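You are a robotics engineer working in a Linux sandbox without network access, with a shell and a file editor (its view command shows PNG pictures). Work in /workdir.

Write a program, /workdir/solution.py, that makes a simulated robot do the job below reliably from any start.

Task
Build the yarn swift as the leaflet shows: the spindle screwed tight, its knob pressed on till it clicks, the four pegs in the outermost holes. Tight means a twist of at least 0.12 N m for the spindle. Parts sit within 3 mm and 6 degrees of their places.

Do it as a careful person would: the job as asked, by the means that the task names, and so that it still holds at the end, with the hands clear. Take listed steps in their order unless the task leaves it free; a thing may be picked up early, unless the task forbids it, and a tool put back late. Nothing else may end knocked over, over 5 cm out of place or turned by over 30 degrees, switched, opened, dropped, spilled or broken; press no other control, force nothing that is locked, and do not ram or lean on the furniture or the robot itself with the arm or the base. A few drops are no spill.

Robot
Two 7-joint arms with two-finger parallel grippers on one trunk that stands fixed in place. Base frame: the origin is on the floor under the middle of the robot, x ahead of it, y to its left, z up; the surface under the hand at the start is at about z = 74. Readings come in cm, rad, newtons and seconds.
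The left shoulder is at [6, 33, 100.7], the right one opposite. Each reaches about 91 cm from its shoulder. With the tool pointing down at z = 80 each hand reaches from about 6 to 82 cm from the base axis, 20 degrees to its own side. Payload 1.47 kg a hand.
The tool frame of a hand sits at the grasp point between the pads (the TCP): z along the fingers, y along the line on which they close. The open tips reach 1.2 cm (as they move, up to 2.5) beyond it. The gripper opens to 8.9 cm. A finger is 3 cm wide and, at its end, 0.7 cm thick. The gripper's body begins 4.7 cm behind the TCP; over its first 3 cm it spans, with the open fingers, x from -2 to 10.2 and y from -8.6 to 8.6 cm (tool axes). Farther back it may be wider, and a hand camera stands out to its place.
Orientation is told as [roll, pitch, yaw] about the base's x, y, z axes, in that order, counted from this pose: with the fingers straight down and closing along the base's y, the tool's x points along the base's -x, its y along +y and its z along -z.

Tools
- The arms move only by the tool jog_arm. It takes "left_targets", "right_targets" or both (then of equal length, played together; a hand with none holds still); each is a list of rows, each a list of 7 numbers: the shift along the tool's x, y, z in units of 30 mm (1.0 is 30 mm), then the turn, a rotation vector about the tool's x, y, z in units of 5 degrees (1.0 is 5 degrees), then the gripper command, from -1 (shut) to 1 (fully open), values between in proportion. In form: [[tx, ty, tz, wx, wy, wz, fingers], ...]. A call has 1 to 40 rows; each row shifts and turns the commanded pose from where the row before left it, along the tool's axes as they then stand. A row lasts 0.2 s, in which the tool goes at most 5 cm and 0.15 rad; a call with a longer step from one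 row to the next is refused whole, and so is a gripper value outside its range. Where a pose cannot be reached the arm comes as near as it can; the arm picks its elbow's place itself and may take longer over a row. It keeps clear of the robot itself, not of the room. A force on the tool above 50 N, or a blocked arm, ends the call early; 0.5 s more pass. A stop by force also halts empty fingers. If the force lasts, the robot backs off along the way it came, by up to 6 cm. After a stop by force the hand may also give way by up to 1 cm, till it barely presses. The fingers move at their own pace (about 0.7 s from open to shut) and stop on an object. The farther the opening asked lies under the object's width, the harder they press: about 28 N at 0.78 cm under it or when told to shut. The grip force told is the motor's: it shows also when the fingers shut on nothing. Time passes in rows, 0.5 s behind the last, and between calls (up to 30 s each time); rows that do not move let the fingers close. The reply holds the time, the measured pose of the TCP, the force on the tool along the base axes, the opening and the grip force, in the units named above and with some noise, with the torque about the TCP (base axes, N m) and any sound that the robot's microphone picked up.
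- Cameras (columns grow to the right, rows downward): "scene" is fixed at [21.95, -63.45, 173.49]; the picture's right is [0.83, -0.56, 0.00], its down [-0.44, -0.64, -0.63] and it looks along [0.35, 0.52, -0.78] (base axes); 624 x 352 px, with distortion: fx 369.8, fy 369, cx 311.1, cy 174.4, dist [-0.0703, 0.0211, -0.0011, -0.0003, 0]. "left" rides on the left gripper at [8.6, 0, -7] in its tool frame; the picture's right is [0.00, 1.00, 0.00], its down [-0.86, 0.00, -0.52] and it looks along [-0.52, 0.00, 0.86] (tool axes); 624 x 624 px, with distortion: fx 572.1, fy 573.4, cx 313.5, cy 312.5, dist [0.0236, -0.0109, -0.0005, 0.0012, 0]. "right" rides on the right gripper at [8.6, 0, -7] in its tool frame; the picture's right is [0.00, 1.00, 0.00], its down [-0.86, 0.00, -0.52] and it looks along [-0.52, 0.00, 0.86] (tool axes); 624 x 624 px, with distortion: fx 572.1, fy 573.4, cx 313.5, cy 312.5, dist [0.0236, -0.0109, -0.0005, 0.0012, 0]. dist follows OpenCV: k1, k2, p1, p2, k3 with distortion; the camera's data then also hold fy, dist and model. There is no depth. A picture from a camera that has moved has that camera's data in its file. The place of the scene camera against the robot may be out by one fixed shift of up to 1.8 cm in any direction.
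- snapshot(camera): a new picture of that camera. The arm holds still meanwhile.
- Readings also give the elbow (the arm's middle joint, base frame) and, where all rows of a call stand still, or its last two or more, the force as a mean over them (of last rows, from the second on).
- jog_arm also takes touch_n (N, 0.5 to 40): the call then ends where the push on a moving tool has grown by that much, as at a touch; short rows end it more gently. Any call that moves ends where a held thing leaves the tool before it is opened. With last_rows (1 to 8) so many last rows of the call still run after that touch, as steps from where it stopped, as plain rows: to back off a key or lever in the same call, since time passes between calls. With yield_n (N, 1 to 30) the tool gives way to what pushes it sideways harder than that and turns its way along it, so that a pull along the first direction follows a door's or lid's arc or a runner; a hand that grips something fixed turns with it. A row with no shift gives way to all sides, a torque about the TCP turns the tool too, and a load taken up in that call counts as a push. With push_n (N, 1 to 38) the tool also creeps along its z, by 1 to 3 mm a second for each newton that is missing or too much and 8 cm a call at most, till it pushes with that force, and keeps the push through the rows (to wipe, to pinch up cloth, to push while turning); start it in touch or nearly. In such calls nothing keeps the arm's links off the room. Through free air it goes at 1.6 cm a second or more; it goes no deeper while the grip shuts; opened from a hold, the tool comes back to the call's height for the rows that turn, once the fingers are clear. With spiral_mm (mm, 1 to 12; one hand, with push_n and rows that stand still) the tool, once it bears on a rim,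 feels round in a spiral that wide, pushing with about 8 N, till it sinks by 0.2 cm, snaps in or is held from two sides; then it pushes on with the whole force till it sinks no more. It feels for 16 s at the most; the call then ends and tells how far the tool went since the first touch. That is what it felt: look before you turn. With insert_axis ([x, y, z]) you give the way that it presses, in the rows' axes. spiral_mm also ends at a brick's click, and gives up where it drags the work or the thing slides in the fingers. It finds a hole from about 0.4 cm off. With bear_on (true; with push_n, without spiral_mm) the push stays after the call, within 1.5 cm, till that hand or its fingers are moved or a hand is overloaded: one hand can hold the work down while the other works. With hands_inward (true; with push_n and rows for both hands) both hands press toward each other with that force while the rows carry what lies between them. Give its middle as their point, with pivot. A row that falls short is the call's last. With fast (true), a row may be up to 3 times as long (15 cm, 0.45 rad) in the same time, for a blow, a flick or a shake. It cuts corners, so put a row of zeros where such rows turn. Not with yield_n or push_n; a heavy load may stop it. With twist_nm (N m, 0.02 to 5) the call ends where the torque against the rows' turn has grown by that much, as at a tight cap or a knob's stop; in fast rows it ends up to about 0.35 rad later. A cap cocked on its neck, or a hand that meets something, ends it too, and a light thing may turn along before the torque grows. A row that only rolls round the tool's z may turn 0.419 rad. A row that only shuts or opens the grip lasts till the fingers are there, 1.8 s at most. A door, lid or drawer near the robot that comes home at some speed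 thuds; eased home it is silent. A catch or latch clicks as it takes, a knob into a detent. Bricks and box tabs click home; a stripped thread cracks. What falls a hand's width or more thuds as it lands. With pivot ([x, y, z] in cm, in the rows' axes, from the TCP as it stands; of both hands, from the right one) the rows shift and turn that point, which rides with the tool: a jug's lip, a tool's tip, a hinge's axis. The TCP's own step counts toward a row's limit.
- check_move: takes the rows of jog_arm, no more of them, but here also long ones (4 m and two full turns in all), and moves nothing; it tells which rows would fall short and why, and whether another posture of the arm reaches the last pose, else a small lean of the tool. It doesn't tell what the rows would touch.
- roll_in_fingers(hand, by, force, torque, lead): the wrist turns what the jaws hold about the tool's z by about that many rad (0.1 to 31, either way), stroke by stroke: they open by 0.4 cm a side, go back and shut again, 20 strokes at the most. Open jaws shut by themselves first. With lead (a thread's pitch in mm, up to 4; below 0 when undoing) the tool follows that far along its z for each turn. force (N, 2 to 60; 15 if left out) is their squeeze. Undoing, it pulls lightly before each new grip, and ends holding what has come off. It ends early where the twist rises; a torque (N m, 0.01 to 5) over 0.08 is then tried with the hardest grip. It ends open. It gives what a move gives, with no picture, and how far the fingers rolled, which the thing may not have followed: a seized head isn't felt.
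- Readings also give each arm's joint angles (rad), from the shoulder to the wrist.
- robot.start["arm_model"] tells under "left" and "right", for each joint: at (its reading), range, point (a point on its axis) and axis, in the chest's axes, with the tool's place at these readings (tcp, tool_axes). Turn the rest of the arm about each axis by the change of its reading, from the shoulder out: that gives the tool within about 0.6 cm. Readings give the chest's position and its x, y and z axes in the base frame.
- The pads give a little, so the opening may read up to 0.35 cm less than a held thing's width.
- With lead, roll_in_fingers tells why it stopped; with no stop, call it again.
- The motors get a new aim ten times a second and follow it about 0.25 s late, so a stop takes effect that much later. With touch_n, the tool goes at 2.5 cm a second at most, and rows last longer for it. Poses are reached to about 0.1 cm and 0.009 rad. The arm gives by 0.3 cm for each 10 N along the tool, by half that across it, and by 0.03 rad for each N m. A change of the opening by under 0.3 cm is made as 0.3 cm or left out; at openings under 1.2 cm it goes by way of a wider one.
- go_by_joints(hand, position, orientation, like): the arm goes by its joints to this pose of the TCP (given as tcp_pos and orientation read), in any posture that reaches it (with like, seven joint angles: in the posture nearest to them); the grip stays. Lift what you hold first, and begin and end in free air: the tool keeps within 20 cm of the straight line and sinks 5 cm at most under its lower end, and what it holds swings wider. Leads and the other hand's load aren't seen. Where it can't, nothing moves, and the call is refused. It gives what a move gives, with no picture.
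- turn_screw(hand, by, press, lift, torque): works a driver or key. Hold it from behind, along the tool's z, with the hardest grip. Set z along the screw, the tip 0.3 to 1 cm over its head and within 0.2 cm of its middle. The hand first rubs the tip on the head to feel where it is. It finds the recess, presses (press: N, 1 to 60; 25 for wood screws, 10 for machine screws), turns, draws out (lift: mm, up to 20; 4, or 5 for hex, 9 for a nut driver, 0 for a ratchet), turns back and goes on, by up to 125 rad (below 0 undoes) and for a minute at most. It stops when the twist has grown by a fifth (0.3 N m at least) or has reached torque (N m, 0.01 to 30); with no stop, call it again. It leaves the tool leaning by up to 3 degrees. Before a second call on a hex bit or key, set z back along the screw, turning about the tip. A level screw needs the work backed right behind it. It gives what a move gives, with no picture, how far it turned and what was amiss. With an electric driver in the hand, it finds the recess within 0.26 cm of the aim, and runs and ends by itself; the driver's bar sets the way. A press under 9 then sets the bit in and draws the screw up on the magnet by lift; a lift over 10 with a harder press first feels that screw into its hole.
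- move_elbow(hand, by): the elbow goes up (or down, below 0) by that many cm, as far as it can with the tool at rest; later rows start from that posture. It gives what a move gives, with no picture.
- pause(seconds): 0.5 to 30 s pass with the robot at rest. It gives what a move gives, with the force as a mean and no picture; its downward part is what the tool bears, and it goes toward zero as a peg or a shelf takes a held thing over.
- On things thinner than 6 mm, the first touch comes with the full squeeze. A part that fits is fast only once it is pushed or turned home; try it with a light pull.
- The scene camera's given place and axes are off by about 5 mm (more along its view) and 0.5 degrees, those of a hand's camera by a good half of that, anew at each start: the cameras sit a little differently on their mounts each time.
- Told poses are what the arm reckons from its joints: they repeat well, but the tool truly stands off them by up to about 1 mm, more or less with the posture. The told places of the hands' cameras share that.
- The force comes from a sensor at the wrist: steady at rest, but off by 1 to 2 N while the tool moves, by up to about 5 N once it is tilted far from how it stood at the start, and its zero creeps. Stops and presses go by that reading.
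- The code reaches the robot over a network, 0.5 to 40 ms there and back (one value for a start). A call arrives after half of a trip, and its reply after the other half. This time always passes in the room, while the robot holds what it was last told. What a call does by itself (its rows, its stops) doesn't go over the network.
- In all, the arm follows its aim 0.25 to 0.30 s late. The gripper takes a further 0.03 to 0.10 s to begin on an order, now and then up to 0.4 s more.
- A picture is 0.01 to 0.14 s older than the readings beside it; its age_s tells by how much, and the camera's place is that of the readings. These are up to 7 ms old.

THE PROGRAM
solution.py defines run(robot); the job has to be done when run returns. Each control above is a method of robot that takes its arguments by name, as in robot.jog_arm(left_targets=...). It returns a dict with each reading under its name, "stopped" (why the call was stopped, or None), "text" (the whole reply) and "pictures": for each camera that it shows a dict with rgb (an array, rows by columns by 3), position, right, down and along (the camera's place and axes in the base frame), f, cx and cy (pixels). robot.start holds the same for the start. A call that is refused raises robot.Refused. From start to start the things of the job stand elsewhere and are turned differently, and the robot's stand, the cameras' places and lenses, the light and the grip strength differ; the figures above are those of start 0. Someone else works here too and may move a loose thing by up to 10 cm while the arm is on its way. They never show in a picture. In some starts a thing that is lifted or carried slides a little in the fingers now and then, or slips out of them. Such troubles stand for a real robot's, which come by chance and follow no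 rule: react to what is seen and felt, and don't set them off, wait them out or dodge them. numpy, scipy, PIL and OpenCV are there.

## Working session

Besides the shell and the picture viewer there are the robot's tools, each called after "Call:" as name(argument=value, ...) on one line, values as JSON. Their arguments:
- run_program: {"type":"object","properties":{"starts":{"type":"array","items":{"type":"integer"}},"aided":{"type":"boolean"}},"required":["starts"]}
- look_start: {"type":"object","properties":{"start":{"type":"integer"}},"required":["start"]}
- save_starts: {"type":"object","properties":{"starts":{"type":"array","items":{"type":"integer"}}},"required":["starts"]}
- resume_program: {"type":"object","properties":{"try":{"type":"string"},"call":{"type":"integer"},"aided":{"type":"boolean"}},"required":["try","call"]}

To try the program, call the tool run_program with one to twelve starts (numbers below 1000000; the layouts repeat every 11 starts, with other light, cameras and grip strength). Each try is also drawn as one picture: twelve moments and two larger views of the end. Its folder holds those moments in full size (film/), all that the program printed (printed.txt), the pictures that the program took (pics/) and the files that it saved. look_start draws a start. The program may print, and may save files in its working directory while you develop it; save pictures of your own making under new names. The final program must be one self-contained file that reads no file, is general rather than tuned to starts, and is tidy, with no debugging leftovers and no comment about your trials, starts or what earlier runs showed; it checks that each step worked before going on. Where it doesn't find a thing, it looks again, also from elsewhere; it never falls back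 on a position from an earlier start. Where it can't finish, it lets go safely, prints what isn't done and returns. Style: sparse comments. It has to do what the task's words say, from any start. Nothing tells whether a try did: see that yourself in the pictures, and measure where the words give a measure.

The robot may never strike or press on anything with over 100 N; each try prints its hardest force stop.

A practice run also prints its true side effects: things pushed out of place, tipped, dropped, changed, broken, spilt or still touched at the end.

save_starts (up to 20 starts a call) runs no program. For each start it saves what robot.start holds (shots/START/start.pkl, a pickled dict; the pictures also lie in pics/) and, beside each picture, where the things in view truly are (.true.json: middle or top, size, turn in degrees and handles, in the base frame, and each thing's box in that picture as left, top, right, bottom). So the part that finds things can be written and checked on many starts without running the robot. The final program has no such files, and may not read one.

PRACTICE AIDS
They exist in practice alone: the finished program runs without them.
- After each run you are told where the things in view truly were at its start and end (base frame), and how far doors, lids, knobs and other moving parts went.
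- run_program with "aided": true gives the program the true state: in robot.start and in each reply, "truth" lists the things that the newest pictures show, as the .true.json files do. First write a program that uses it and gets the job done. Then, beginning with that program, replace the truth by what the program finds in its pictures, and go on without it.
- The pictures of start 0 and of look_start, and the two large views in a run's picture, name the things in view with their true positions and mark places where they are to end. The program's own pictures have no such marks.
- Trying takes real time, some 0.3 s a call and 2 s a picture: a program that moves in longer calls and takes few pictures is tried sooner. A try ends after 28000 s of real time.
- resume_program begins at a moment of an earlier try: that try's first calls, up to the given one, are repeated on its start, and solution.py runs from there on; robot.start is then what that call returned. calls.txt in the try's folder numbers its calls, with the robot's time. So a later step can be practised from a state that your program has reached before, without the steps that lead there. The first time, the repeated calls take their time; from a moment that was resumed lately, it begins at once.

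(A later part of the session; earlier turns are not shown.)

```bash
cd /workdir; cat src/f_find.py
```

```text
# ---------------------------------------------------------------- finding things

FREE = [1.5, 1.5, 1.5, 0.4, 0.4, 0.4]
LEVEL = [1.5, 1.5, 0.01, 0.001, 0.001, 0.2]
RESTING = [1.0, 1.0, 0.04, 0.008, 0.008, 0.2]
RESTS = {"peg": (0, 92), "spindle": (0, 103), "crank pin": (0, 97), "crank grip": (0, 90), "knob": (0, 55, 80, 105, 130, 155, 180),
         "washer": (0, 30, 90), "hub disc": (0, 30, 90)}
LEANS = (20, 42, 65, 125, 150)


def spaced(count, most):
    return np.linspace(0, count - 1, min(count, most)).astype(int)


def evidence(thing, shifts, view, others=()):
    """For the thing moved by each shift: edge hits, edge samples, paint hits and paint samples in the view."""
    sums, shape = np.zeros((4, len(shifts))), thing.shape
    index, rim, _, normal = view.outline(thing, others, hand=False)
    some = spaced(len(index), 70)
    cells = view.cells(view.pixels(thing.pose(shape.points[index[some]]) + shifts[:, None]))
    weight = view.open[cells] * (0.4 + 0.6 * rim[some]) * len(index) / max(len(some), 1)
    sums[:2] = np.sum(weight * view.spread_edges[(directions(normal[some]), *cells)], 1) / 255, weight.sum(1)
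    index = view.faces(thing, others)
    for paint in np.unique(shape.skin_paint[index]):
        own = index[shape.skin_paint[index] == paint]
        cells = view.cells(view.pixels(thing.pose(shape.skin[own[spaced(len(own), 20)]]) + shifts[:, None]))
        sums[2:] += np.mean(view.open[cells] * view.paint(paint)[cells], 1) / 255 * len(own), \
            np.mean(view.open[cells], 1) * len(own)
    return sums


def merit(sums):
    return sums[0] / (sums[1] + 12) * (0.1 + 0.9 * sums[2] / (sums[3] + 2))


def best_shift(thing, shifts, views, others=()):
    scores = merit(sum(evidence(thing, shifts, view, others) for view in views))
    return scores.max(), thing.pose.moved(shifts[np.argmax(scores)])


def close_evidence(thing, views, others=()):
    sums = np.zeros(4)
    for view in views:
        index, rim, uv, normal = view.outline(thing, others)
        if len(index) > 2:
            offset, clear = view.nearest_edges(uv, normal, 4)
            weight, pixel = 0.25 + 0.75 * rim, view.focal[0] / norm(thing.middle - view.pose.p)
            sums[:2] += weight @ (np.minimum(clear / 0.35, 1) / (1 + (offset / (1 + 0.03 * pixel)) ** 4)), weight.sum()
        index = view.faces(thing, others)
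        colours = sample(view.image, view.pixels(thing.pose(thing.shape.skin[index])))
        sums[2:] += likeness(colours, thing.shape.skin_paint[index], view.shade).sum(), len(index)
    return sums


def agreement(thing, views, others=()):
    """How well the pictures bear the thing out where it is held to be (0 to 1)."""
    return merit(close_evidence(thing, views, others))


def rest_turns(kind, leaning):
    shape = SHAPES[kind]
    for tilt in np.array(RESTS.get(kind, (0,)) + LEANS * (leaning and shape.round and kind != "knob")) * DEG:
        span = (2 * np.pi * np.sin(tilt) if shape.round else np.pi / 1.5) * shape.radius
        count = int(span / 0.7) + 1
        for yaw in np.arange(count) * (2 * np.pi if shape.round else np.pi) / count:
            yield turn(Z * yaw) @ turn(Y * tilt)


def ground(points, board):
    """The height of the board or of the table under points."""
    return np.where((np.abs(board.pose.local(points)[..., :2]) < board.shape.high[:2]).all(-1), BOARD_TOP, TABLE)


def seeds(view, paint, known, spacing):
    """A grid of pixels close to unexplained patches of a paint."""
    pixel = view.focal[0] / norm(view.on_level(view.centre[None], BOARD_TOP)[0] - view.pose.p)
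    taken = view.silhouettes([thing for thing in known if paint in thing.shape.skin_paint and thing.kind != "leaflet"])
    free = 1 - cv2.dilate(taken, disc(4))
    patches = cv2.morphologyEx(np.uint8(view.paint(paint) > 110) * view.open * free, cv2.MORPH_OPEN, disc(2))
    if PAINTS[paint] in ("wood", "dark", "white"):
        borders = [cv2.morphologyEx(view.silhouettes([thing]), cv2.MORPH_GRADIENT, disc(13)) if thing.kind == "board"
                   else cv2.dilate(view.silhouettes([thing]), disc(9)) for thing in known if not thing.loose]
        patches = patches * (view.spread_edges.max(0) > 200) * (sum(borders) == 0)
    close = (cv2.distanceTransform(np.uint8(patches == 0), cv2.DIST_L2, 3) < 1.2 * pixel) & (free > 0)
    step = int(pixel * spacing)
    uv = np.argwhere(close[::step, ::step])[:, ::-1] * step
    places = view.on_level(uv, TABLE)
    return uv[on_table(places, 1.5) & view.commands(places)]


def on_table(points, margin=0.0):
    return (np.abs(points[..., :2] - TABLE_MIDDLE) < TABLE_HALF - margin).all(-1)


def guesses(kind, view, known, leaning):
    """Poses (score, pose) that one picture suggests for a thing that is not among the known ones."""
    shape, board = SHAPES[kind], next(thing for thing in known if thing.kind == "board")
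    paint = PAINTS.index("pink") if kind == "peg" else np.bincount(shape.skin_paint).argmax()
    anchor = shape.skin[shape.skin_paint == paint].mean(0) * Z
    uv = seeds(view, paint, known, 0.3 if shape.round else 0.6)
    tiles, found = uv // (156 if shape.round else 312) @ [1, 100], []
    for R in rest_turns(kind, leaning) if len(uv) else []:
        height = (R @ anchor)[2] - (shape.points @ R[2]).min()
        places = view.on_level(uv, ground(view.on_level(uv, BOARD_TOP + height), board) + height)
        for tile in np.unique(tiles):
            some = places[tiles == tile]
            found.append(best_shift(Thing(kind, Pose(some.mean(0) - R @ anchor, R)), some - some.mean(0), [view], None))
    return found


def laid(thing, supports):
    """The pose in which the thing comes to rest on the supports if it sinks and tips from where it is."""
    pose, shape = thing.pose, thing.shape
    samples = np.concatenate([shape.points[spaced(len(shape.points), 900)], shape.skin])
    supports = [other for other in supports if other is not thing and
                other.shape.distance(other.pose.local(thing.middle)) < shape.radius + 1]
    for tip in (0.0,) if thing.kind == "knob" else (0.15, 0.15, 0.08, 0.03):
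        points, centre = pose(samples), pose(shape.balls[:, :3].mean(0))
        points = points[points[:, 2] < points[:, 2].min() + 3.2]
        floor = np.full(len(points), TABLE)
        for other in supports:
            probe = points + 0.7 * Z
            for _ in range(8):
                gap = other.shape.distance(other.pose.local(probe))
                probe = probe - gap[:, None] * Z
            floor = np.where((np.abs(gap) < 0.03) & (probe[:, 2] < points[:, 2] + 0.7), np.maximum(floor, probe[:, 2]), floor)
        rise, a, b = linprog([1, 0, 0], -np.c_[np.ones(len(points)), (points - centre)[:, :2]], points[:, 2] - floor,
                             bounds=[(None, None), (-tip, tip), (-tip, tip)]).x
        pose = pose.turned(turn([b, -a, 0]), centre).moved(rise * Z)
    return pose


def knob_misfit(knob, axes, view, known):
    """For each axis: how badly the knob's green silhouette and dark bore go with it, and where its centre then shows."""
    centre, spokes = knob.pose(KNOB_CENTRE), np.array([heading(a) for a in np.arange(40) * np.pi / 20])
    frame, spots = Pose(centre, swing(Z, centre - view.pose.p)), grid(X, Y, 2.25, 0.03)
    red, green, blue = np.log(sample(view.image, view.pixels(frame(spots))) + 6).T
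    mask = cv2.morphologyEx(np.uint8(green > np.maximum(red + 0.12, blue)).reshape(151, 151), cv2.MORPH_OPEN, disc(4))
    rim = frame(1.6 * spokes)
    shown = (view.open[view.cells(view.pixels(rim))] > 0) & view.unhidden(rim, knob, known)
    if mask.mean() < 0.12 or shown.sum() < 24:
        return None
    extent = (spots[mask.ravel() > 0] @ spokes[shown].T).max(0)
    expected = 1.4 * np.cos(np.maximum(50 * DEG - angle(-axes[:, None], spokes[shown] @ frame.R.T), 0))
    slack = np.c_[spokes[shown, :2], np.ones(shown.sum())]
    shifts, errors = np.linalg.lstsq(slack, (extent - expected).T, rcond=None)[:2]
    centres = frame(shifts.T * [1, 1, 0])
    rings = np.array([0.3 * spokes[::5], 0.75 * spokes[::5]]) @ frame.R.T
    rings = rings - frame.axis * (rings @ axes.T / np.maximum(axes @ frame.axis, 0.2)).transpose(2, 0, 1)[..., None]
    bore, face = np.sort(np.log(sample(view.image, view.pixels((centres - 0.9 * axes)[:, None, None] + rings))[..., 1] + 6)).swapaxes(0, 1)
    contrast = np.clip(face[:, 2] - bore[:, -3] - 0.1, -0.2, 0.3) * np.clip(4 * axes @ frame.axis - 1, 0, 1)
    return np.sqrt(errors / shown.sum()) - 0.2 * contrast, centres


def knob_facing(knob, views, known):
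    """The knob's pose; each picture is judged by itself, as the signs are smaller than the errors between them."""
    turns = [np.eye(3)] + [turn(Z * yaw) @ turn(Y * tilt * DEG) for tilt in range(55, 180, 4) for yaw in np.arange(0, 6.28, 0.1)]
    axes = np.array(turns)[:, :, 2]
    judged = [(view, *misfit) for view in views for misfit in [knob_misfit(knob, axes, view, known)] if misfit]
    if not judged:
        return knob.pose
    # In a hole the knob stays much as it was laid; on level ground it stands upright or rolls well over.
    cradled = knob.station and knob.station.pose.axis[2] < 0.5
    doubt = 0.02 * angle(axes, knob.station.pose.axis) if cradled else (axes[:, 2] < 1) * (0.006 + 0.014 * (axes[:, 2] > -0.05))
    best = np.argmin(np.mean([misfit for _, misfit, _ in judged], 0) + doubt)
    pose = Pose(knob.pose(KNOB_CENTRE) - turns[best] @ KNOB_CENTRE, turns[best])
    for _ in range(2):
        pose = laid(knob.at(pose.moved(0.4 * Z)), known)
        seen = [view.on_level(view.pixels(centres[best:best + 1]), pose(KNOB_CENTRE)[2])[0] for view, _, centres in judged]
        pose = pose.moved(np.mean(seen, 0) - pose(KNOB_CENTRE))
    return pose


def crank_side(arm, views):
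    """The white arm's pose with the red ring on the proper side."""
    ring = np.array([[CRANK_HOLE, 0, 1.8] + 0.9 * heading(a) for a in range(6)])
    red = [sum(likeness(sample(view.image, view.pixels(arm.pose(ring * [side, 1, 1]))), PAINTS.index("red")).sum()
               for view in views) for side in (1, -1)]
    return arm.pose @ level([0, 0, 0], np.pi * (red[1] > red[0] + 1))


def settled(thing, views, known):
    """Fits a roughly placed thing to the pictures, resting on what is under it; returns how well they agree."""
    known = [other for other in known if other is not thing]
    fit([thing], views, FREE, (12, 8, 5, 3), known)
    if not thing.shape.round and 0.2 < agreement(thing, views, known) < 0.65:
        thing.pose = max((thing.pose @ Pose(slide * X) for slide in np.linspace(-11, 11, 89)),
                         key=lambda pose: agreement(thing.at(pose), views, known))
        fit([thing], views, FREE, (8, 5, 3), known)
    trials = [(agreement(thing, views, known), 0.0, thing.pose)]
    if trials[0][0] < 0.2:
        return trials[0][0]
    rests, starts = [], [thing.pose]
    if thing.kind == "knob":
        starts = [Pose(thing.pose(KNOB_CENTRE) - 0.5 * KNOB_CENTRE), knob_facing(thing, views, known)]
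    for start, supports in itertools.product(starts, (known, [other for other in known if other.kind == "board"])):
        pose = laid(thing.at(start), supports)
        if not any(norm(pose.p - rest.p) < 0.1 and angle(pose.axis, rest.axis) < 0.02 for rest in rests):
            rests.append(pose)
            trial = thing.at(pose)
            fit([trial], views, RESTING, (8, 5, 3), known)
            trials.append((agreement(trial, views, known), 0.15, trial.pose))
    quality, _, thing.pose = max(trials, key=lambda trial: trial[0] + trial[1] - 0.2 * len(overlap(thing.at(trial[2]), known)))
    if thing.kind == "white arm":
        thing.pose = crank_side(thing, views)
    return quality


def shifted(knob, views, known):
    """Fits the knob's place alone; returns how well the pictures agree, unless it has rolled."""
    motion = fit([knob], views, [0.5, 0.5, 0.1, 1e-4, 1e-4, 1e-4], (12, 8, 5, 3), known)
    return agreement(knob, views, known) * (norm(motion.p) < 0.7)


def find(kind, views, known, count, least, refuted=()):
    """Up to count things of a kind that the pictures show, with at least that agreement, besides the known ones."""
    leads = [(score, Thing(kind, pose), view) for view in views for score, pose in guesses(kind, view, known, least < SURE)]
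    leads.sort(key=lambda lead: -lead[0])
    tried, found = [], []
    for score, thing, view in leads:
        sure = [other for quality, other in found if quality > SURE]
        if score < 0.15 + 0.3 * (len(sure) >= count) or len(tried) >= 7 + 3 * count:
            break
        if any(alike(thing, other) for other in tried) or count > 1 and overlap(thing, sure):
            continue
        tried.append(thing.at(thing.pose))
        seeing = [other for other in views if len(other.outline(thing, None)[0]) > 8]
        ray = unit(thing.middle - view.pose.p)
        thing.pose = best_shift(thing, np.arange(-7.2, 1.1, 0.4)[:, None] * ray, seeing, known)[1]
        quality = settled(thing, seeing, known)
        if thing.pose(thing.shape.points)[:, 2].min() > TABLE - 0.6 and not overlap(thing, known, 0.45):
            found.append((quality, thing))
    chosen = []
    for quality, thing in sorted(found, key=lambda pair: -pair[0]):
        doubt = any(other.kind == kind and alike(thing, other) for other in refuted)
        if quality > (SURE if doubt else least) and len(chosen) < count and not overlap(thing, chosen):
            chosen.append(thing)
    return chosen


def alike(a, b):
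    """Whether two guesses are much the same."""
    column = 2 if a.shape.round else 0
    sense = a.pose.R[:, column] @ b.pose.R[:, column]
    same_way = a.kind == "knob" or (sense if a.shape.round else abs(sense)) > 0.93
    return same_way and norm(a.middle - b.middle) < 0.4 * a.shape.radius + 0.3


def overlap(thing, others, depth=0.3):
    """Those of the others into which the thing reaches."""
    points = thing.pose(np.concatenate([thing.shape.skin, thing.shape.balls[:, :3]]))
    return [other for other in others if other is not thing and other.shape.distance(other.pose.local(points)).min() < -depth]


def find_board(views):
    """The board with its racks, and the leaflet behind it."""
    grey = np.concatenate([view.on_level(np.argwhere((view.paint(PAINTS.index("grey")) * view.open)[::8, ::8] > 200)[:, ::-1] * 8,
                                         BOARD_TOP) for view in views])
    plan = np.zeros((2 * np.array(TABLE_HALF[::-1])).astype(int), np.uint8)
    cells = np.round(grey[:, :2] - TABLE_MIDDLE + TABLE_HALF).astype(int)
    plan[tuple(cells[((cells >= 0) & (cells < plan.shape[::-1])).all(1)].T[::-1])] = 1
    plan = cv2.morphologyEx(cv2.morphologyEx(plan, cv2.MORPH_CLOSE, disc(1)), cv2.MORPH_OPEN, disc(2))
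    cover = cv2.blur(np.float32(plan), (34, 82), borderType=cv2.BORDER_CONSTANT)
    if cover.max() < 0.4:
        raise Trouble("the work board is not in sight")
    rough = np.r_[np.array(cv2.minMaxLoc(cover)[3]) + TABLE_MIDDLE - TABLE_HALF, TABLE]
    grid = np.array([(x, y, 0) for x in np.arange(-4, 4.1, 0.4) for y in np.arange(-5, 5.1, 0.4)])
    trials = [best_shift(Thing("board", level(rough, yaw * DEG)), grid, views) for yaw in range(-6, 7)]
    board = Thing("board", max(trials, key=lambda trial: trial[0])[1], loose=False)
    things = [board] + [Thing(kind, board.pose @ level([x, y, 0.9], yaw * DEG), loose=False) for kind, x, y, yaw in FIXTURES]
    fit(things, views, LEVEL, (12, 8, 5, 4), things)
    grid = np.array([(x, y, 0) for x in np.arange(-2, 5, 0.5) for y in np.arange(-14, 14.1, 0.5)])
    leaflet = Thing("leaflet", board.pose @ Pose([18, 0, 0]), loose=False)
    leaflet.pose = best_shift(leaflet, grid, views)[1]
    fit([leaflet], views, LEVEL, (10, 5))
    return things + [leaflet]


def register(views, things):
    """Evens out the small errors of the views' poses, so that all of them agree on the given things."""
    for view in views:
        copies = [thing.at(thing.pose) for thing in things]
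        frame = Pose(view.on_level(view.centre[None], BOARD_TOP)[0])
        view.pose = fit(copies, [view], [0.2, 0.2, 0.05, 0.003, 0.003, 0.004], (8, 5, 3), copies, frame).inv() @ view.pose


def white_balance(views):
    """The camera's tint, taking the commonest dull colour in the pictures for the grey board."""
    colours = []
    for view in views:
        uv = np.argwhere(view.open[::6, ::6])[:, ::-1] * 6
        places = view.on_level(uv, BOARD_TOP)
        colours.append(sample(view.image, uv[on_table(places)]))
    colours = np.concatenate(colours) + 1
    chroma = np.log(colours[:, ::2] / colours[:, 1:2])
    middle = np.array([-0.03, 0.06])
    for width in (0.25, 0.15, 0.08, 0.05):
        near = norm(chroma - middle) < width
        middle = np.median(chroma[near], 0)
    return np.median(colours[near], 0) / 100
```

```bash
cd /workdir; cat src/g_plan.py
```

```text
# ---------------------------------------------------------------- grips and routes

HOVER, SPARE, HOP, FAIR = 4.5, 0.9, 2.5, 5.0
# Where on the pads a part is held: offset across the fingers, distance from their tips, and cost.
PADS = [(0, 1.3, 0), (0, 0.7, 0.3), (0.8, 0.6, 0.8), (-0.8, 0.6, 0.8), (1.0, 0.45, 1.5), (-1.0, 0.45, 1.5)]
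RING_PADS = [(0, 0.3, 0), (0.9, 0.15, 0.8), (-0.9, 0.15, 0.8), (1.1, 0.05, 1.4), (-1.1, 0.05, 1.4)]
BAR_PADS = [(0, 0.72, 0), (0, 0.45, 0.4), (0, 0.15, 1.0)]
SLIGHT, STEEP, ACROSS = (0, 10, 20, 30), (0, 15, 30, 45), (30, 40, 50, 60, 75, 90, 110, 130)
# For each part: (x, z) of the contact, width there, the tool's angles to the part's axis, pads, and cost.
HOLDS = {
    "cross foot": [((x, 0.9), 3.6, SLIGHT, BAR_PADS, 0.5 * (abs(x) - 3.8)) for x in (-7, -3.8, 3.8, 7)],
    "blue arm": [((x, 0.9), 3.0, SLIGHT, BAR_PADS, 0.7 * (abs(x) - 3.5)) for x in (-7, -3.5, 3.5, 7)],
    "washer": [((0, 0.42), 4.1, SLIGHT + (45, 60), RING_PADS, 0)],
    "hub disc": [((0, 0.42), 3.4, SLIGHT + (45, 60), RING_PADS, 0)],
    "spindle": [((0, 5.6), 1.4, (0, 15) + ACROSS, PADS, 0), ((0, 2.6), 3.0, ACROSS, PADS, 0.6)],
    "knob": [((0, 0.9), 2.7, range(0, 180, 15), PADS[1:4], -0.3)],
    "peg": [((0, 8.6), 2.0, STEEP, PADS[:2], 0), ((0, 4.7), 1.3, ACROSS, PADS, 0), ((0, 6.0), 1.3, ACROSS, PADS[:2], 0.2),
            ((0, 8.6), 2.0, ACROSS[3:], PADS[1:], 2.5), ((0, 1.7), 2.4, ACROSS[2:], PADS[1:], 2.5)],
    "crank pin": [((0, 4.6), 0.8, (0, 15) + ACROSS, PADS, 0), ((0, 4.0), 0.8, ACROSS, RING_PADS[:3], 1.5),
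                  ((0, 1.8), 1.8, ACROSS, PADS[1:], 2)],
    "crank grip": [((0, 2.0), 2.1, STEEP + (60, 75, 90), PADS, 0)],
}
HOLDS["white arm"] = HOLDS["blue arm"]


class Grips:
    """Ways to hold a part: the tool's poses in the part's frame, with their widths and costs."""

    def __init__(self, poses, widths, costs):
        self.poses, self.widths, self.costs = poses, np.array(widths), np.array(costs, float)
        self.sideways = np.abs(stack(poses)[1][:, 2, 2]) < 0.8


@functools.lru_cache(None)
def grips_of(kind):
    found = []
    for (x, z), width, angles, pads, cost in HOLDS[kind]:
        balls = hand_balls(round(width + SPARE, 1))
        tilts = sorted({side * a * DEG for a in angles for side in (-1, 1)})
        for tilt, (offset, depth, pad_cost) in itertools.product(tilts, pads):
            for R in [tool_axes(0, tilt)] + [tool_axes(np.pi, tilt)] * (not SHAPES[kind].round):
                tool = Pose([x, 0, z] - R @ [offset, 0, finger_reach(width) - depth], R)
                centres = np.concatenate([tool.back(distance)(balls[:, :3]) for distance in (0, 1, 2, 3)])
                if (SHAPES[kind].distance(centres) - np.tile(balls[:, 3], 4)).min() > 0.25:
                    found.append((tool, width, cost + pad_cost))
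    return Grips(*zip(*found))


def equivalents(kind, pose):
    """The poses in which a part fills the same room; those of a round part begin with its y level."""
    if not SHAPES[kind].round:
        return [pose] if kind == "white arm" else [pose, pose @ level([0, 0, 0], np.pi)]
    across = np.cross(Z, pose.axis) if norm(pose.axis[:2]) > 0.12 else np.cross(pose.axis, X)
    first = Pose(pose.p, np.c_[np.cross(unit(across), pose.axis), unit(across), pose.axis])
    ends = [first]
    if kind in ("washer", "hub disc", "crank grip"):
        ends.append(first.turned(turn(np.pi * unit(across)), first(SHAPES[kind].middle)))
    return [end @ level([0, 0, 0], spin) for end in ends for spin in np.arange(36) * np.pi / 18]


def strain(arm, p, R):
    """How hard tool poses are for the arm, by its reach, its last joint and the other arm's base."""
    wrist, roll = arm.chain.rough(p, R)
    far, roll = norm(wrist), np.abs(roll)
    apart = norm((p - 25 * R[..., 2] - arm.chain.shoulder * [1, -1, 1])[..., :2])
    cost = sum((np.maximum(excess, 0) / scale) ** 2
               for excess, scale in ((far - 58, 5), (36 - far, 6), (roll - 2, 0.5), (30 - apart, 6)))
    return np.where((far < 63.5) & (roll < 2.5) & (apart > 22), cost + 0.06 * roll ** 2, np.inf)


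def way_out(entry, slide=np.zeros(3)):
    """The shifts through which a gripped part is taken away: just off the ground, along the slide, and up."""
    along = [0.45 * Z + share * slide for share in np.linspace(0, 1, int(np.ceil(norm(slide) / 1.5)) + 1)]
    return np.array(along + [slide + up * Z for up in np.arange(1.5, max(entry + 3, 6.5), 1.5)])


def slides(thing, things):
    """Level shifts, shortest first, after which the part can be lifted clear of the arms above it."""
    points = np.maximum(thing.pose(thing.shape.points[spaced(len(thing.shape.points), 300)]), [-np.inf, -np.inf, TABLE + 0.1])
    others = [other for other in things if other is not thing]
    above = [other for other in others if "arm" in other.kind and other.pose.p[2] > max(thing.middle[2], BOARD_TOP + 3)]
    ways = [heading(i * np.pi / 6) for i in range(12)]
    for length in (0, 1.5, 3, 4.5, 7, 10):
        for way in list(ways) if length else [X]:
            gaps = clearance(points + way_out(0, length * way)[:, None], 0, above)
            if gaps.min() > 0.4 and not length:
                yield np.zeros(3)
            elif gaps.min() > 0.4 and clearance(points + way_out(0, length * way)[1:, None], 0, others).min() > 0.1:
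                ways = [other for other in ways if other is not way or length < 4]
                yield length * way


def crowding(p, R, width, shifts, things, ease):
    """A cost for how close the hand comes to things on its ways in and out; infinite where it would touch."""
    shut, wide = hand_balls(round(width, 1)), hand_balls(round(width + SPARE, 1))
    steps = [(shut, 0, 0 * Z), (wide, 0, 0 * Z), (wide, 0, 0.45 * Z)]
    steps += [(wide, back, 0.2 * Z) for back in (1.5, 3, HOVER)] + [(shut, 0, shift) for shift in shifts]
    cost, live = np.zeros(len(p)), np.arange(len(p))
    for balls, back, shift in steps:
        if len(live):
            centres = placed(balls, p[live] - back * R[live, :, 2] + shift, R[live])
            gap = clearance(centres, balls[:, 3] + 0.4 * (balls[:, 3] > 1) - ease, things, 0.6)
            tight = np.where(gap < 0.14, np.inf, 12 * (0.6 - gap) ** 2) if shift[2] else np.where(gap < 0.04, np.inf, 0)
            cost[live] = np.maximum(cost[live], tight)
            live = live[np.isfinite(cost[live])]
    return cost


def efforts(arms, p, R, widths, shifts, things, ease=0.0):
    """For each arm, the cost of working at each of the tool poses."""
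    lean, slant = np.arccos(np.clip(-R[:, 2, 2], -1, 1)), np.abs(R[:, 2, 1])
    posture = np.where((lean < 75 * DEG) & (slant < 0.72), (lean / 0.9) ** 2 + 5 * slant ** 2, np.inf)
    costs = np.array([posture + np.maximum(strain(arm, p, R), strain(arm, p - HOVER * R[..., 2], R)) for arm in arms])
    for width in np.unique(widths):
        live = np.flatnonzero(np.isfinite(costs.min(0)) & (widths == width))
        costs[:, live] += crowding(p[live], R[live], width, shifts, things, ease)
    return costs


class Stances:
    """For each arm and grip, the best tool pose that holds a part at a pose, and its cost."""

    def __init__(self, arms, thing, grips, pose, entry, things, favour=None, ease=0.0, slide=np.zeros(3)):
        things = [other for other in things if other is not thing]
        (frame_p, frame_R), (grip_p, grip_R) = stack(equivalents(thing.kind, pose)), stack(grips.poses)
        p, R = placed(grip_p, frame_p, frame_R).reshape(-1, 3), (frame_R[:, None] @ grip_R).reshape(-1, 3, 3)
        costs = efforts(arms, p, R, np.tile(grips.widths, len(frame_p)), way_out(entry, slide), things, ease)
        for arm, cost in zip(arms, costs):
            if favour:
                cost += favour(arm, p, R)
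            table = cost.reshape(len(frame_p), -1)
            table[np.argsort(np.argsort(table, 0), 0) > 2] = np.inf
            live = np.flatnonzero(np.isfinite(cost))
            if len(live):
                cost[live[~arm.reaches(p[live], R[live], things)]] = np.inf
        costs = costs.reshape(len(arms), len(frame_p), -1)
        self.costs, self.best = costs.min(1), costs.argmin(1) * len(grip_p) + np.arange(len(grip_p))
        self.p, self.R = p, R

    def tool(self, arm, grip):
        return Pose(self.p[self.best[arm, grip]], self.R[self.best[arm, grip]])


def pickup(arms, thing, things, favour=None):
    """The least cost of picking a part up, the stances, and the slide that they are made for."""
    options = []
    for slide in itertools.islice(slides(thing, things), 10):
        here = Stances(arms, thing, grips_of(thing.kind), thing.pose, thing.entry, things, favour, slide=slide)
        options.append(((here.costs + grips_of(thing.kind).costs).min() + 0.2 * norm(slide), here, slide))
        if options[-1][0] < FAIR:
            break
    return min(options, key=lambda option: option[0], default=(np.inf, None, None))


def nudges(arms, thing, things):
    """Ways (cost, arm, tool's pose, slide) to shove a part into the open with the shut fingertips."""
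    shape, others = thing.shape, [other for other in things if other is not thing]
    points, tips = thing.pose(shape.points[spaced(len(shape.points), 200)]), hand_balls(0.0)
    tips, floor, lengths = tips[tips[:, 2] > 0], points[:, 2].min(), np.r_[0:7:0.5, 7:32:1.5]
    anchors = np.unique((thing.pose(shape.middle * np.array([[0.3], [1], [1.7]])) * [1, 1, 0]).round(), axis=0)
    frames = np.array([turn(Z * yaw * DEG) @ turn(Y * lean * DEG) @ TOOL_DOWN @ turn(Z * roll * DEG) for yaw in range(0, 360, 15)
                       for lean in (0, 20, 40, 55) for roll in range(0, 360 if lean else 1, 90)])
    ends = placed(tips, np.zeros((len(frames), 3)), frames)
    lowest = ends[..., 2] - tips[:, 3] < (ends[..., 2] - tips[:, 3]).min(1, keepdims=True) + 0.1
    nose = np.sum((ends - tips[:, 3:] * Z) * lowest[..., None], 1) / lowest.sum(1)[:, None]
    for way in (heading(i * np.pi / 6) for i in range(12)):
        shifts = lengths[:, None] * way
        gaps = clearance(points + 0.2 * Z + shifts[:, None], 0, others)
        free = np.cumprod(gaps > min(gaps[0], 0.15) - 0.15 - 0.02 * lengths) * on_table(thing.middle + shifts, 4)
        if free.sum() < 4:
            continue
        room = np.array([np.mean(clearance((points + shift)[:, None] + 4 * Z, 0, others[1:], 5)) for shift in shifts])
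        end = np.argmax(free * (room + np.minimum(lengths, 3) - 0.05 * lengths))
        slide = shifts[end]
        after = min(pickup(arms, thing.at(thing.pose.moved(slide)), others)[0], 14) - room[end]
        for retreat, cost in (-way, 0), (unit(Z - way), 1), (unit(Z - 0.3 * way), 2.5), (unit(Z + 0.3 * way), 3.5):
            p = ((anchors + (floor + 0.3) * Z)[:, None] - nose).reshape(-1, 3)
            R = np.tile(frames, (len(anchors), 1, 1))
            for _ in range(25):
                gaps = (shape.distance(thing.pose.local(placed(tips, p, R))) - tips[:, 3]).min(1)
                p = p + (np.maximum(0.1 - gaps, 0.1) * (gaps < 0.05))[:, None] * retreat
            costs = efforts(arms, p, R, np.zeros(len(p)), way_out(0, slide), others) + np.where(gaps < 0.3, 0, np.inf)
            for arm, row in zip(arms, costs):
                best = np.argsort(row)[:8]
                reached = arm.reaches(p[best], R[best], others) & arm.reaches(p[best] + slide, R[best], others)
                for i in best[np.isfinite(row[best]) & reached][:1]:
                    yield after + cost + row[i], arm, Pose(p[i] - 0.35 * retreat[2] * Z, R[i]), slide


class Station:
    """A place for a part on a support; entry is how far the part goes into it or onto it."""

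    def __init__(self, support, local, entry=0.0, cost=0.0, rocks=False):
        self.support, self.local, self.entry, self.cost, self.rocks = support, local, entry, cost, rocks

    @property
    def pose(self):
        return self.support.pose @ self.local

    @property
    def mouth(self):
        return self.pose.p + self.entry * Z


def footprint_gap(thing, other):
    """The distance between two things as seen from above."""
    hulls = [cv2.convexHull(np.float32(t.pose(t.shape.points)[:, :2])) for t in (thing, other)]
    return min(-cv2.pointPolygonTest(hull, point.tolist(), True) for hull, points in (hulls, hulls[::-1])
               for point in np.linspace(points[:, 0], np.roll(points[:, 0], 1, 0), 12).reshape(-1, 2))


def waypoints(thing, things):
    """Stations, clear of the swift, where a part may wait or be gripped anew."""
    kind, shape, board = thing.kind, thing.shape, things[0]
    others = [other for other in things[1:] if other is not thing]
    holes = [(other, Pose([x, 0, top])) for other in others if not other.shape.round
             for x, radius, _, top in other.shape.bores if radius == 0.54 and ("rack" in other.kind or abs(x) == 9.5)]
    holes = [(rack, mouth) for rack, mouth in holes if not overlap(Thing("knob", rack.pose @ mouth.moved(0.3 * Z)), others, 0)]
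    headings = [turn(Z * yaw) for yaw in np.arange(8) * np.pi / 4]
    stations, rests = [], [(turn(Z * np.pi / 2), 8, 0.0)]
    if kind in ("peg", "crank pin", "spindle"):
        depth = 2.0 if kind == "spindle" else 1.5
        stations = [Station(rack, mouth.moved(-depth * Z), depth) for rack, mouth in holes if "rack" in rack.kind]
        rests = [(R @ turn(Y * RESTS[kind][1] * DEG), 2, 1.0) for R in headings]
    elif kind == "crank grip":
        rests += [(R @ turn(Y * 90 * DEG), 1, 1.0) for R in headings[:4]]
    elif kind == "knob":
        holes.sort(key=lambda hole: (hole[0].pose @ hole[1]).p[0])
        cradles = [R @ turn(Y * tilt * DEG) for R in headings for tilt in (80, 105)]
        stations = [Station(rack, mouth @ Pose(1.29 * Z - R @ KNOB_CENTRE, R)) for rack, mouth in holes[:3] for R in cradles]
    if kind in ("knob", "washer", "hub disc"):
        rests += [(R @ turn(Y * 25 * DEG), 1, 0.5) for R in headings]
    for R, count, cost in rests:
        offset = R @ shape.middle * [1, 1, 0] + (shape.points @ R[2]).min() * Z
        spots = [Station(board, Pose([x, y, 0] - offset, R), cost=cost + extra)
                 for y in (0, -8, 8, -16, 16, -26, 26) for x, extra in ((-22.5, 0), (-27, 0.7))]
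        free = (spot for spot in spots if all(footprint_gap(thing.at(spot.pose), other) > 3 for other in others))
        stations += itertools.islice(free, count)
    return stations


class Route:
    """The cheapest way of a part to one of its goals, by way of other stations if need be."""

    def __init__(self, arms, thing, goals, things, direct=False):
        self.arms, self.thing, self.goals, self.things, self.grips = arms, thing, goals, things, grips_of(thing.kind)
        self.stations, self.tables, self.widened = [], [], direct
        self.add(goals)

    def add(self, stations):
        self.stations += stations
        self.tables += [Stances(self.arms, self.thing, self.grips, station.pose, station.entry, self.things).costs
                        for station in stations]
        hops = np.array([self.hops(table, station.pose).min((1, 2)) for station, table in zip(self.stations, self.tables)])
        self.onward = np.where(np.arange(len(hops)) < len(self.goals), 0.0, np.inf)
        for _ in range(3):
            self.onward = np.minimum(self.onward, HOP + (hops + self.onward).min(1))

    def hops(self, table, pose):
        """The cost of carrying the part from the pose to each station, for each arm and grip."""
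        extras = np.array([station.cost + 2 * FAIR * station.rocks * self.grips.sideways for station in self.stations])
        costs = table + self.grips.costs + self.tables + extras[:, None]
        if self.thing.kind == "knob" and pose.axis[2] < 0.89:
            costs[[station.entry > 0 for station in self.stations]] = np.inf
        return costs

    def first_move(self, favour=None):
        """The arm, the tool's pose, the grip's index and the station for the next move, or None."""
        thing, self.cost = self.thing, np.inf
        cost, here, self.slide = pickup(self.arms, thing, self.things, favour)
        if not np.isfinite(cost):
            return None
        totals = self.hops(here.costs, thing.pose) + self.onward[:, None, None]
        if totals.min() > FAIR and not self.widened:
            self.widened = True
            self.add(waypoints(thing, self.things))
            totals = self.hops(here.costs, thing.pose) + self.onward[:, None, None]
        station, arm, grip = np.unravel_index(np.argmin(totals), totals.shape)
        self.cost = totals.min()
        return (self.arms[arm], here.tool(arm, grip), grip, self.stations[station]) if np.isfinite(self.cost) else None
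```

```bash
cd /workdir; cat src/h_cell.py
```

```text
# ---------------------------------------------------------------- keeping track

PARTS = ["foot", "blue arm", "white arm", "cross foot", "peg", "peg", "peg", "peg", "washer", "hub disc", "knob",
         "crank grip", "spindle", "crank pin"]
SHIFT = [0.2, 0.2, 0.1, 1e-4, 1e-4, 1e-4]
IN_HAND = [0.05, 0.03, 0.05, 0.015, 0.03, 0.015]
IN_HOLE = [0.1, 0.1, 0.1, 0.04, 0.04, 0.02]


def overlook(arm, x, y, swivel=0.0, distance=42):
    R = tool_axes(np.pi + swivel * arm.side, (25 if x > 50 else 10) * DEG)
    return Pose([x, y, BOARD_TOP] - R @ CAMERA([0, 0, distance]), R)


def overlooks(arm, swivel=0.0, distance=42):
    """Poses from which the arm's camera covers its half of the table."""
    spots = (70, 50), (70, 28), (70, 6), (45, 6), (45, 28), (45, 50)
    return [overlook(arm, x, y * arm.side, swivel, distance) for x, y in spots]


def showing(views, thing, others):
    """The views that show enough of the thing to judge it."""
    return [view for view in views if len(view.outline(thing, others)[0]) >
            min(150, 0.5 * len(thing.shape.contour(thing.pose.local(view.pose.p))[0]))]


def sweep(things, views, turns, about, shifts, others=()):
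    """The best score and motion of the things as one body, among all these turns about a point and shifts."""
    trials = []
    for R in turns:
        motion = Pose().turned(R, about)
        moved = [thing.at(motion @ thing.pose) for thing in things]
        scores = merit(sum(evidence(thing, shifts, view, moved + list(others)) for thing in moved for view in views))
        trials.append((scores.max(), motion.moved(shifts[np.argmax(scores)])))
    return max(trials, key=lambda trial: trial[0])


def move(things, motion):
    for thing in things:
        thing.pose = motion @ thing.pose


class Cell:
    """The two arms and what is known of the things on the table."""

    def __init__(self, robot):
        self.robot, self.reading, self.heard = robot, robot.start, ""
        self.arms = [Arm(self, name) for name in ("left", "right")]
        self.parts = [Thing(kind, Pose([*TABLE_MIDDLE, TABLE])) for kind in PARTS]
        self.things, self.lost, self.refuted = [], list(self.parts), []
        self.foot = self.parts[0]
        self.base, self.rotor = [self.foot], []

    @property
    def free(self):
        """The parts that lie about."""
        taken = self.base + self.rotor + [arm.held for arm in self.arms]
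        return [thing for thing in self.things if thing.loose and thing not in taken]

    def but(self, *things):
        return [thing for thing in self.things if thing not in things]

    @property
    def nearest_arm(self):
        return min(self.arms, key=lambda arm: norm(self.foot.pose.p - arm.chain.shoulder))

    def make_way_for(self, arm):
        for other in self.arms:
            if other is not arm and other.pose.gap(other.rest)[0] > 5:
                other.glide(other.rest)

    def lose(self, thing):
        self.things.remove(thing)
        self.lost.append(thing)
        if thing in self.rotor:
            self.rotor.remove(thing)

    def refute(self, thing):
        self.refuted.append(thing.at(thing.pose))
        self.lose(thing)

    def survey(self):
        for arm in self.arms:
            arm.jump(arm.rest)
        views = []
        for arm in self.arms:
            pictures = []
            for pose in overlooks(arm):
                arm.travel(pose, OPEN)
                pictures.append(arm.picture())
                if len(pictures) == 1:
                    fingers = [arm.view(pictures[0])]
                    for opening in 6.6, 4.4, 2.2:
                        arm.fingers(opening)
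                        fingers.append(arm.view())
                    arm.mount = camera_mount(fingers)
            arm.tint = white_balance([arm.view(picture) for picture in pictures])
            views += [arm.view(picture) for picture in pictures]
        self.things += find_board(views)
        register(views, self.things)
        self.seek(views, SURE)
        self.search(views)

    def seek(self, views, least):
        """Takes the lost parts back among the known things as far as the pictures show them."""
        for thing in list(self.lost):
            if thing.station and thing.station.entry and self.on_station(thing, views) > least:
                self.lost.remove(thing)
                self.things.append(thing)
        for kind in sorted({thing.kind for thing in self.lost}, key=PARTS.index):
            wanted = [thing for thing in self.lost if thing.kind == kind]
            for found in find(kind, views, self.things, len(wanted), least, self.refuted):
                thing = min(wanted, key=lambda thing: norm(thing.middle - found.middle))
                thing.pose, thing.entry, thing.station = found.pose, 0.0, None
                wanted.remove(thing)
                self.lost.remove(thing)
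                self.things.append(thing)

    def search(self, views=()):
        """Looks for the lost parts, first around their last places, then all over the table and from other sides."""
        views = list(views)
        for swivel, distance in [(0.0, 42)][len(views):] + [(0.7, 36), (-0.7, 39)]:
            spots = [(arm, pose) for arm in self.arms for pose in overlooks(arm, swivel, distance)
                     if self.lost and arm.reaches(*stack([pose]), self.things)[0] and arm.room([pose], self.things)[0] > 1]
            spots.sort(key=lambda spot: norm(spot[1](CAMERA([0, 0, distance])) - self.lost[0].middle))
            for batch in spots[:3], spots[3:]:
                if not self.lost:
                    return
                for arm, pose in sorted(batch, key=lambda spot: spot[0].name):
                    arm.travel(pose, OPEN)
                    views.append(arm.view())
                    register(views[-1:], self.things)
                self.follow_swift(views[-len(batch):])
                self.review(views[-len(batch):])
                self.seek(views, SURE)
            self.seek(views, LIKELY)
        if self.lost:
            raise Stuck(f"the {self.lost[0].kind} is nowhere to be seen")

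    def on_station(self, thing, views):
        """Fits a part to the pictures on the way into its station; returns how well they agree."""
        station, others, trials = thing.station, self.but(thing), []
        heights = np.arange(0, station.entry + 0.3, 0.1)[:, None] * Z
        turns = [turn(Z * yaw * DEG) for yaw in (np.arange(-90, 90, 1.5) if thing.kind == "blue arm" else [0])]
        for shifts in None, heights, (heights[:, None] + grid(X, Y, 0.45, 0.15)).reshape(-1, 3):
            trial = thing.at(station.pose)
            if trials:
                move([trial], sweep([trial], views, turns, station.pose.p, shifts, others)[1])
            fit([trial], views, IN_HOLE, (8, 5, 3), others)
            trials.append((agreement(trial, views, others), 0.08 * bool(trials), trial.pose))
            if trials[-1][0] > SURE:
                break
        quality, _, pose = max(trials, key=lambda trial: trial[0] - trial[1])
        if quality > LIKELY:
            thing.pose, thing.entry = pose, max(station.mouth[2] - pose.p[2], 0.01)
        return quality

    def follow_swift(self, views):
        """Brings the base, which may slide, and the rotor, which turns on it, up to date; False if they are gone."""
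        def refit():
            fit(group, shaded, [play, play, 0.08, 1e-4, 1e-4, 0.05], (14, 9, 6, 4, 3), self.things, Pose(self.foot.pose.p))
            sums = sum(close_evidence(thing, shaded, self.things) for thing in group[:2])
            return merit(sums) if sums[1] > 70 and sums[3] > 15 else 1.0

        for group, play in (self.base, 0.3), (self.rotor, 0.05):
            if self.foot in self.things and group:
                hub, before, shaded = self.foot.pose.p, group[0].pose, [view.shaded() for view in views]
                quality = refit()
                if quality < 0.4:
                    span, shifts = (45, grid(X, Y, 11, 0.35)) if group is self.base else (90, np.zeros((1, 3)))
                    turns = [turn(Z * yaw * DEG) for yaw in np.arange(-span, span + 1, 1.5)]
                    score, motion = sweep(group[:2], shaded, turns, hub, shifts, self.base if group is self.rotor else ())
                    fitted = group[0].pose
                    move(group, motion)
                    swept = refit() if score > LIKELY else 0.0
                    if swept < max(quality + 0.15, 0.45):
                        move(group, (fitted if quality > 0.2 else before) @ group[0].pose.inv())
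                        if quality < 0.2:
                            return False
                # The base cannot rise, nor the rotor leave its hub: what looks like that is the arm's error.
                error = (before.p - group[0].pose.p) * (Z if group is self.base else 1)
                move(group + views, Pose(error))
                if group is self.base:
                    move(self.rotor, Pose(self.foot.pose.p - hub))
        return True

    def review(self, views, focus=None):
        """Checks the loose parts in view against the pictures; those that are not where they were count as lost."""
        for thing in self.free + self.rotor[2:]:
            steep = [view for view in views if view.commands(thing.middle)]
            seeing = views if thing is focus else showing(steep, thing, self.things)
            if seeing and (thing is focus or agreement(thing, seeing, self.things) < 0.4):
                before, refit = thing.pose, shifted if thing.kind == "knob" else settled
                quality = self.on_station(thing, seeing) if thing.entry else refit(thing, seeing, self.things)
                if quality < (0.4 if thing is focus else LIKELY):
                    thing.pose = before
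                    self.refute(thing)

    def check_hold(self, arm, view):
        """Corrects how the part sits in the fingers by the picture, and blanks the part out of it."""
        pads, expected = view.tool @ Pose([0, 0, finger_reach(arm.span) - 0.7]), arm.held.at(view.tool @ arm.hold)
        views, sight, trials = [view.shaded().baring(expected)], unit(pads.p - view.pose.p), []
        # A slide along the line of sight hardly shows, so only slides across it, down, or out of the fingers are tried.
        ways = np.array([np.cross(pads.R[:, 1], sight), pads.axis, Z - pads.R[:, 1] * pads.R[2, 1]])
        slides = (ways * np.arange(-1.2, 1.21, 0.06)[:, None, None]).reshape(-1, 3)
        least = close_evidence(expected, views)[1]
        for doubt, axis, most in (0.0, X, 0), (0.1, X, 0), (0.18, X, 7), (0.24, Y, 20):
            trial = expected.at(expected.pose)
            if doubt:
                turns = [turn(pads.R @ axis * tilt * DEG) for tilt in range(-most, most + 1, 2)]
                move([trial], sweep([trial], views, turns, pads.p, slides)[1])
            fit([trial], views, IN_HAND, (8, 5, 3), frame=pads)
            sums, slide = close_evidence(trial, views), (trial.pose @ expected.pose.inv())(pads.p) - pads.p
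            trials.append((merit(np.maximum(sums, [0, 0.85 * least, 0, 0])) - doubt - 0.3 * abs(slide @ sight), trial))
            if trials[-1][0] > 0.65 or doubt and trial.kind == "knob":
                break
        thing = max(trials, key=lambda pair: pair[0])[1]
        arm.hold = view.tool.inv() @ thing.pose
        view.open = view.open * (1 - cv2.dilate(view.silhouettes([thing]), disc(4)))

    def correct(self, arm, views, things, reaches, window=None):
        """Shifts the views, and the arm's reckoning with them, so that the things lie where they are known to."""
        copies = [thing.at(thing.pose) for thing in things]
        point = arm.pose.p if window is None else window
        parts = [(view if window is None else view.around(window, 3.0)).shaded() for view in views]
        move(views, fit(copies, parts, SHIFT, reaches, copies + self.but(arm.held, *things), Pose(point)).inv())
        arm.trust(views[-1])

    def beside(self, arm, hover, opening):
        """A pose for a second picture: to one side of the hover pose, and higher than a standing peg."""
        things, poses = self.but(arm.held), []
        balls = arm.balls(None if arm.held else round(opening, 1))
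        for side, up in itertools.product((8, -8, 5, -5), (0, 3)):
            pose = hover.back(2).moved(side * hover.R[:, 1])
            while (pose(balls[:, :3])[:, 2] - balls[:, 3]).min() < ABOVE_PEGS:
                pose = pose.back(0.5).moved(0.15 * Z)
            poses.append(pose.back(up))
        p, R = stack(poses)
        costs = strain(arm, p, R) + np.repeat([0, 0, 1.5, 1.5], 2) + np.tile([0, 0.7], 4) + 0.01 * norm(p - arm.pose.p)
        costs[(clearance(placed(balls, p, R), balls[:, 3], things) < 1.2) | ~arm.reaches(p, R, things)] = np.inf
        return poses[np.argmin(costs)] if np.isfinite(costs.min()) else hover.back(3)

    def look(self, arm, poses, opening=None):
        """Takes pictures from the poses and squares the arm's reckoning with the things that lie still."""
        views = []
        for pose in poses:
            arm.travel(pose, opening)
            views.append(arm.view())
            if arm.held:
                self.check_hold(arm, views[-1])
        self.correct(arm, views, self.but(arm.held, *self.base, *self.rotor), (10, 6, 4, 3))
        return views

    def overview(self, arm):
        """Pictures of the whole swift from above."""
        x, y, _ = self.foot.pose.p
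        spots = (4, 7), (4, -6), (-10, -6), (-10, 7)
        views = self.look(arm, [overlook(arm, x + ahead, y + aside * arm.side) for ahead, aside in spots], OPEN)
        if not self.follow_swift(views):
            raise Trouble("the swift is not to be seen")
        return views

    def inspect(self, arm, poses, opening=None, focus=None):
        """Takes close pictures and brings the things up to date with them."""
        views = self.look(arm, poses, opening)
        if not self.follow_swift(views):
            self.overview(arm)
            raise Moved("the swift has moved")
        arm.trust(views[-1])
        self.review([view.shaded() for view in views], focus)
        self.seek(views, SURE)
        return views

    def examine(self, knob):
        """Looks at the knob from three sides to tell which way it faces."""
        options = []
        for lean, arm in itertools.product((0, 15 * DEG, 30 * DEG), self.arms):
            outward = knob.middle - arm.chain.shoulder
            frames = [tool_axes(np.arctan2(outward[1], outward[0]) + np.pi, lean) @ turn(Z * roll) for roll in (-2, 0, 2)]
            poses = [Pose(knob.middle - R @ CAMERA([0, 0, 26]), R) for R in frames]
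            p, R = stack(poses)
            good = np.isfinite(strain(arm, p, R)) & arm.reaches(p, R, self.things) & (arm.room(poses, self.things, OPEN) > 1)
            options.append((good.sum() - lean - 0.01 * norm(outward), arm, list(itertools.compress(poses, good))))
        _, arm, poses = max(options, key=lambda option: option[0])
        views = [self.inspect(arm, [pose], OPEN)[0].shaded() for pose in poses]
        if views and knob in self.things:
            self.review(views, knob)
        if views and knob in self.things:
            knob.pose = knob_facing(knob, views, self.but(knob))
```

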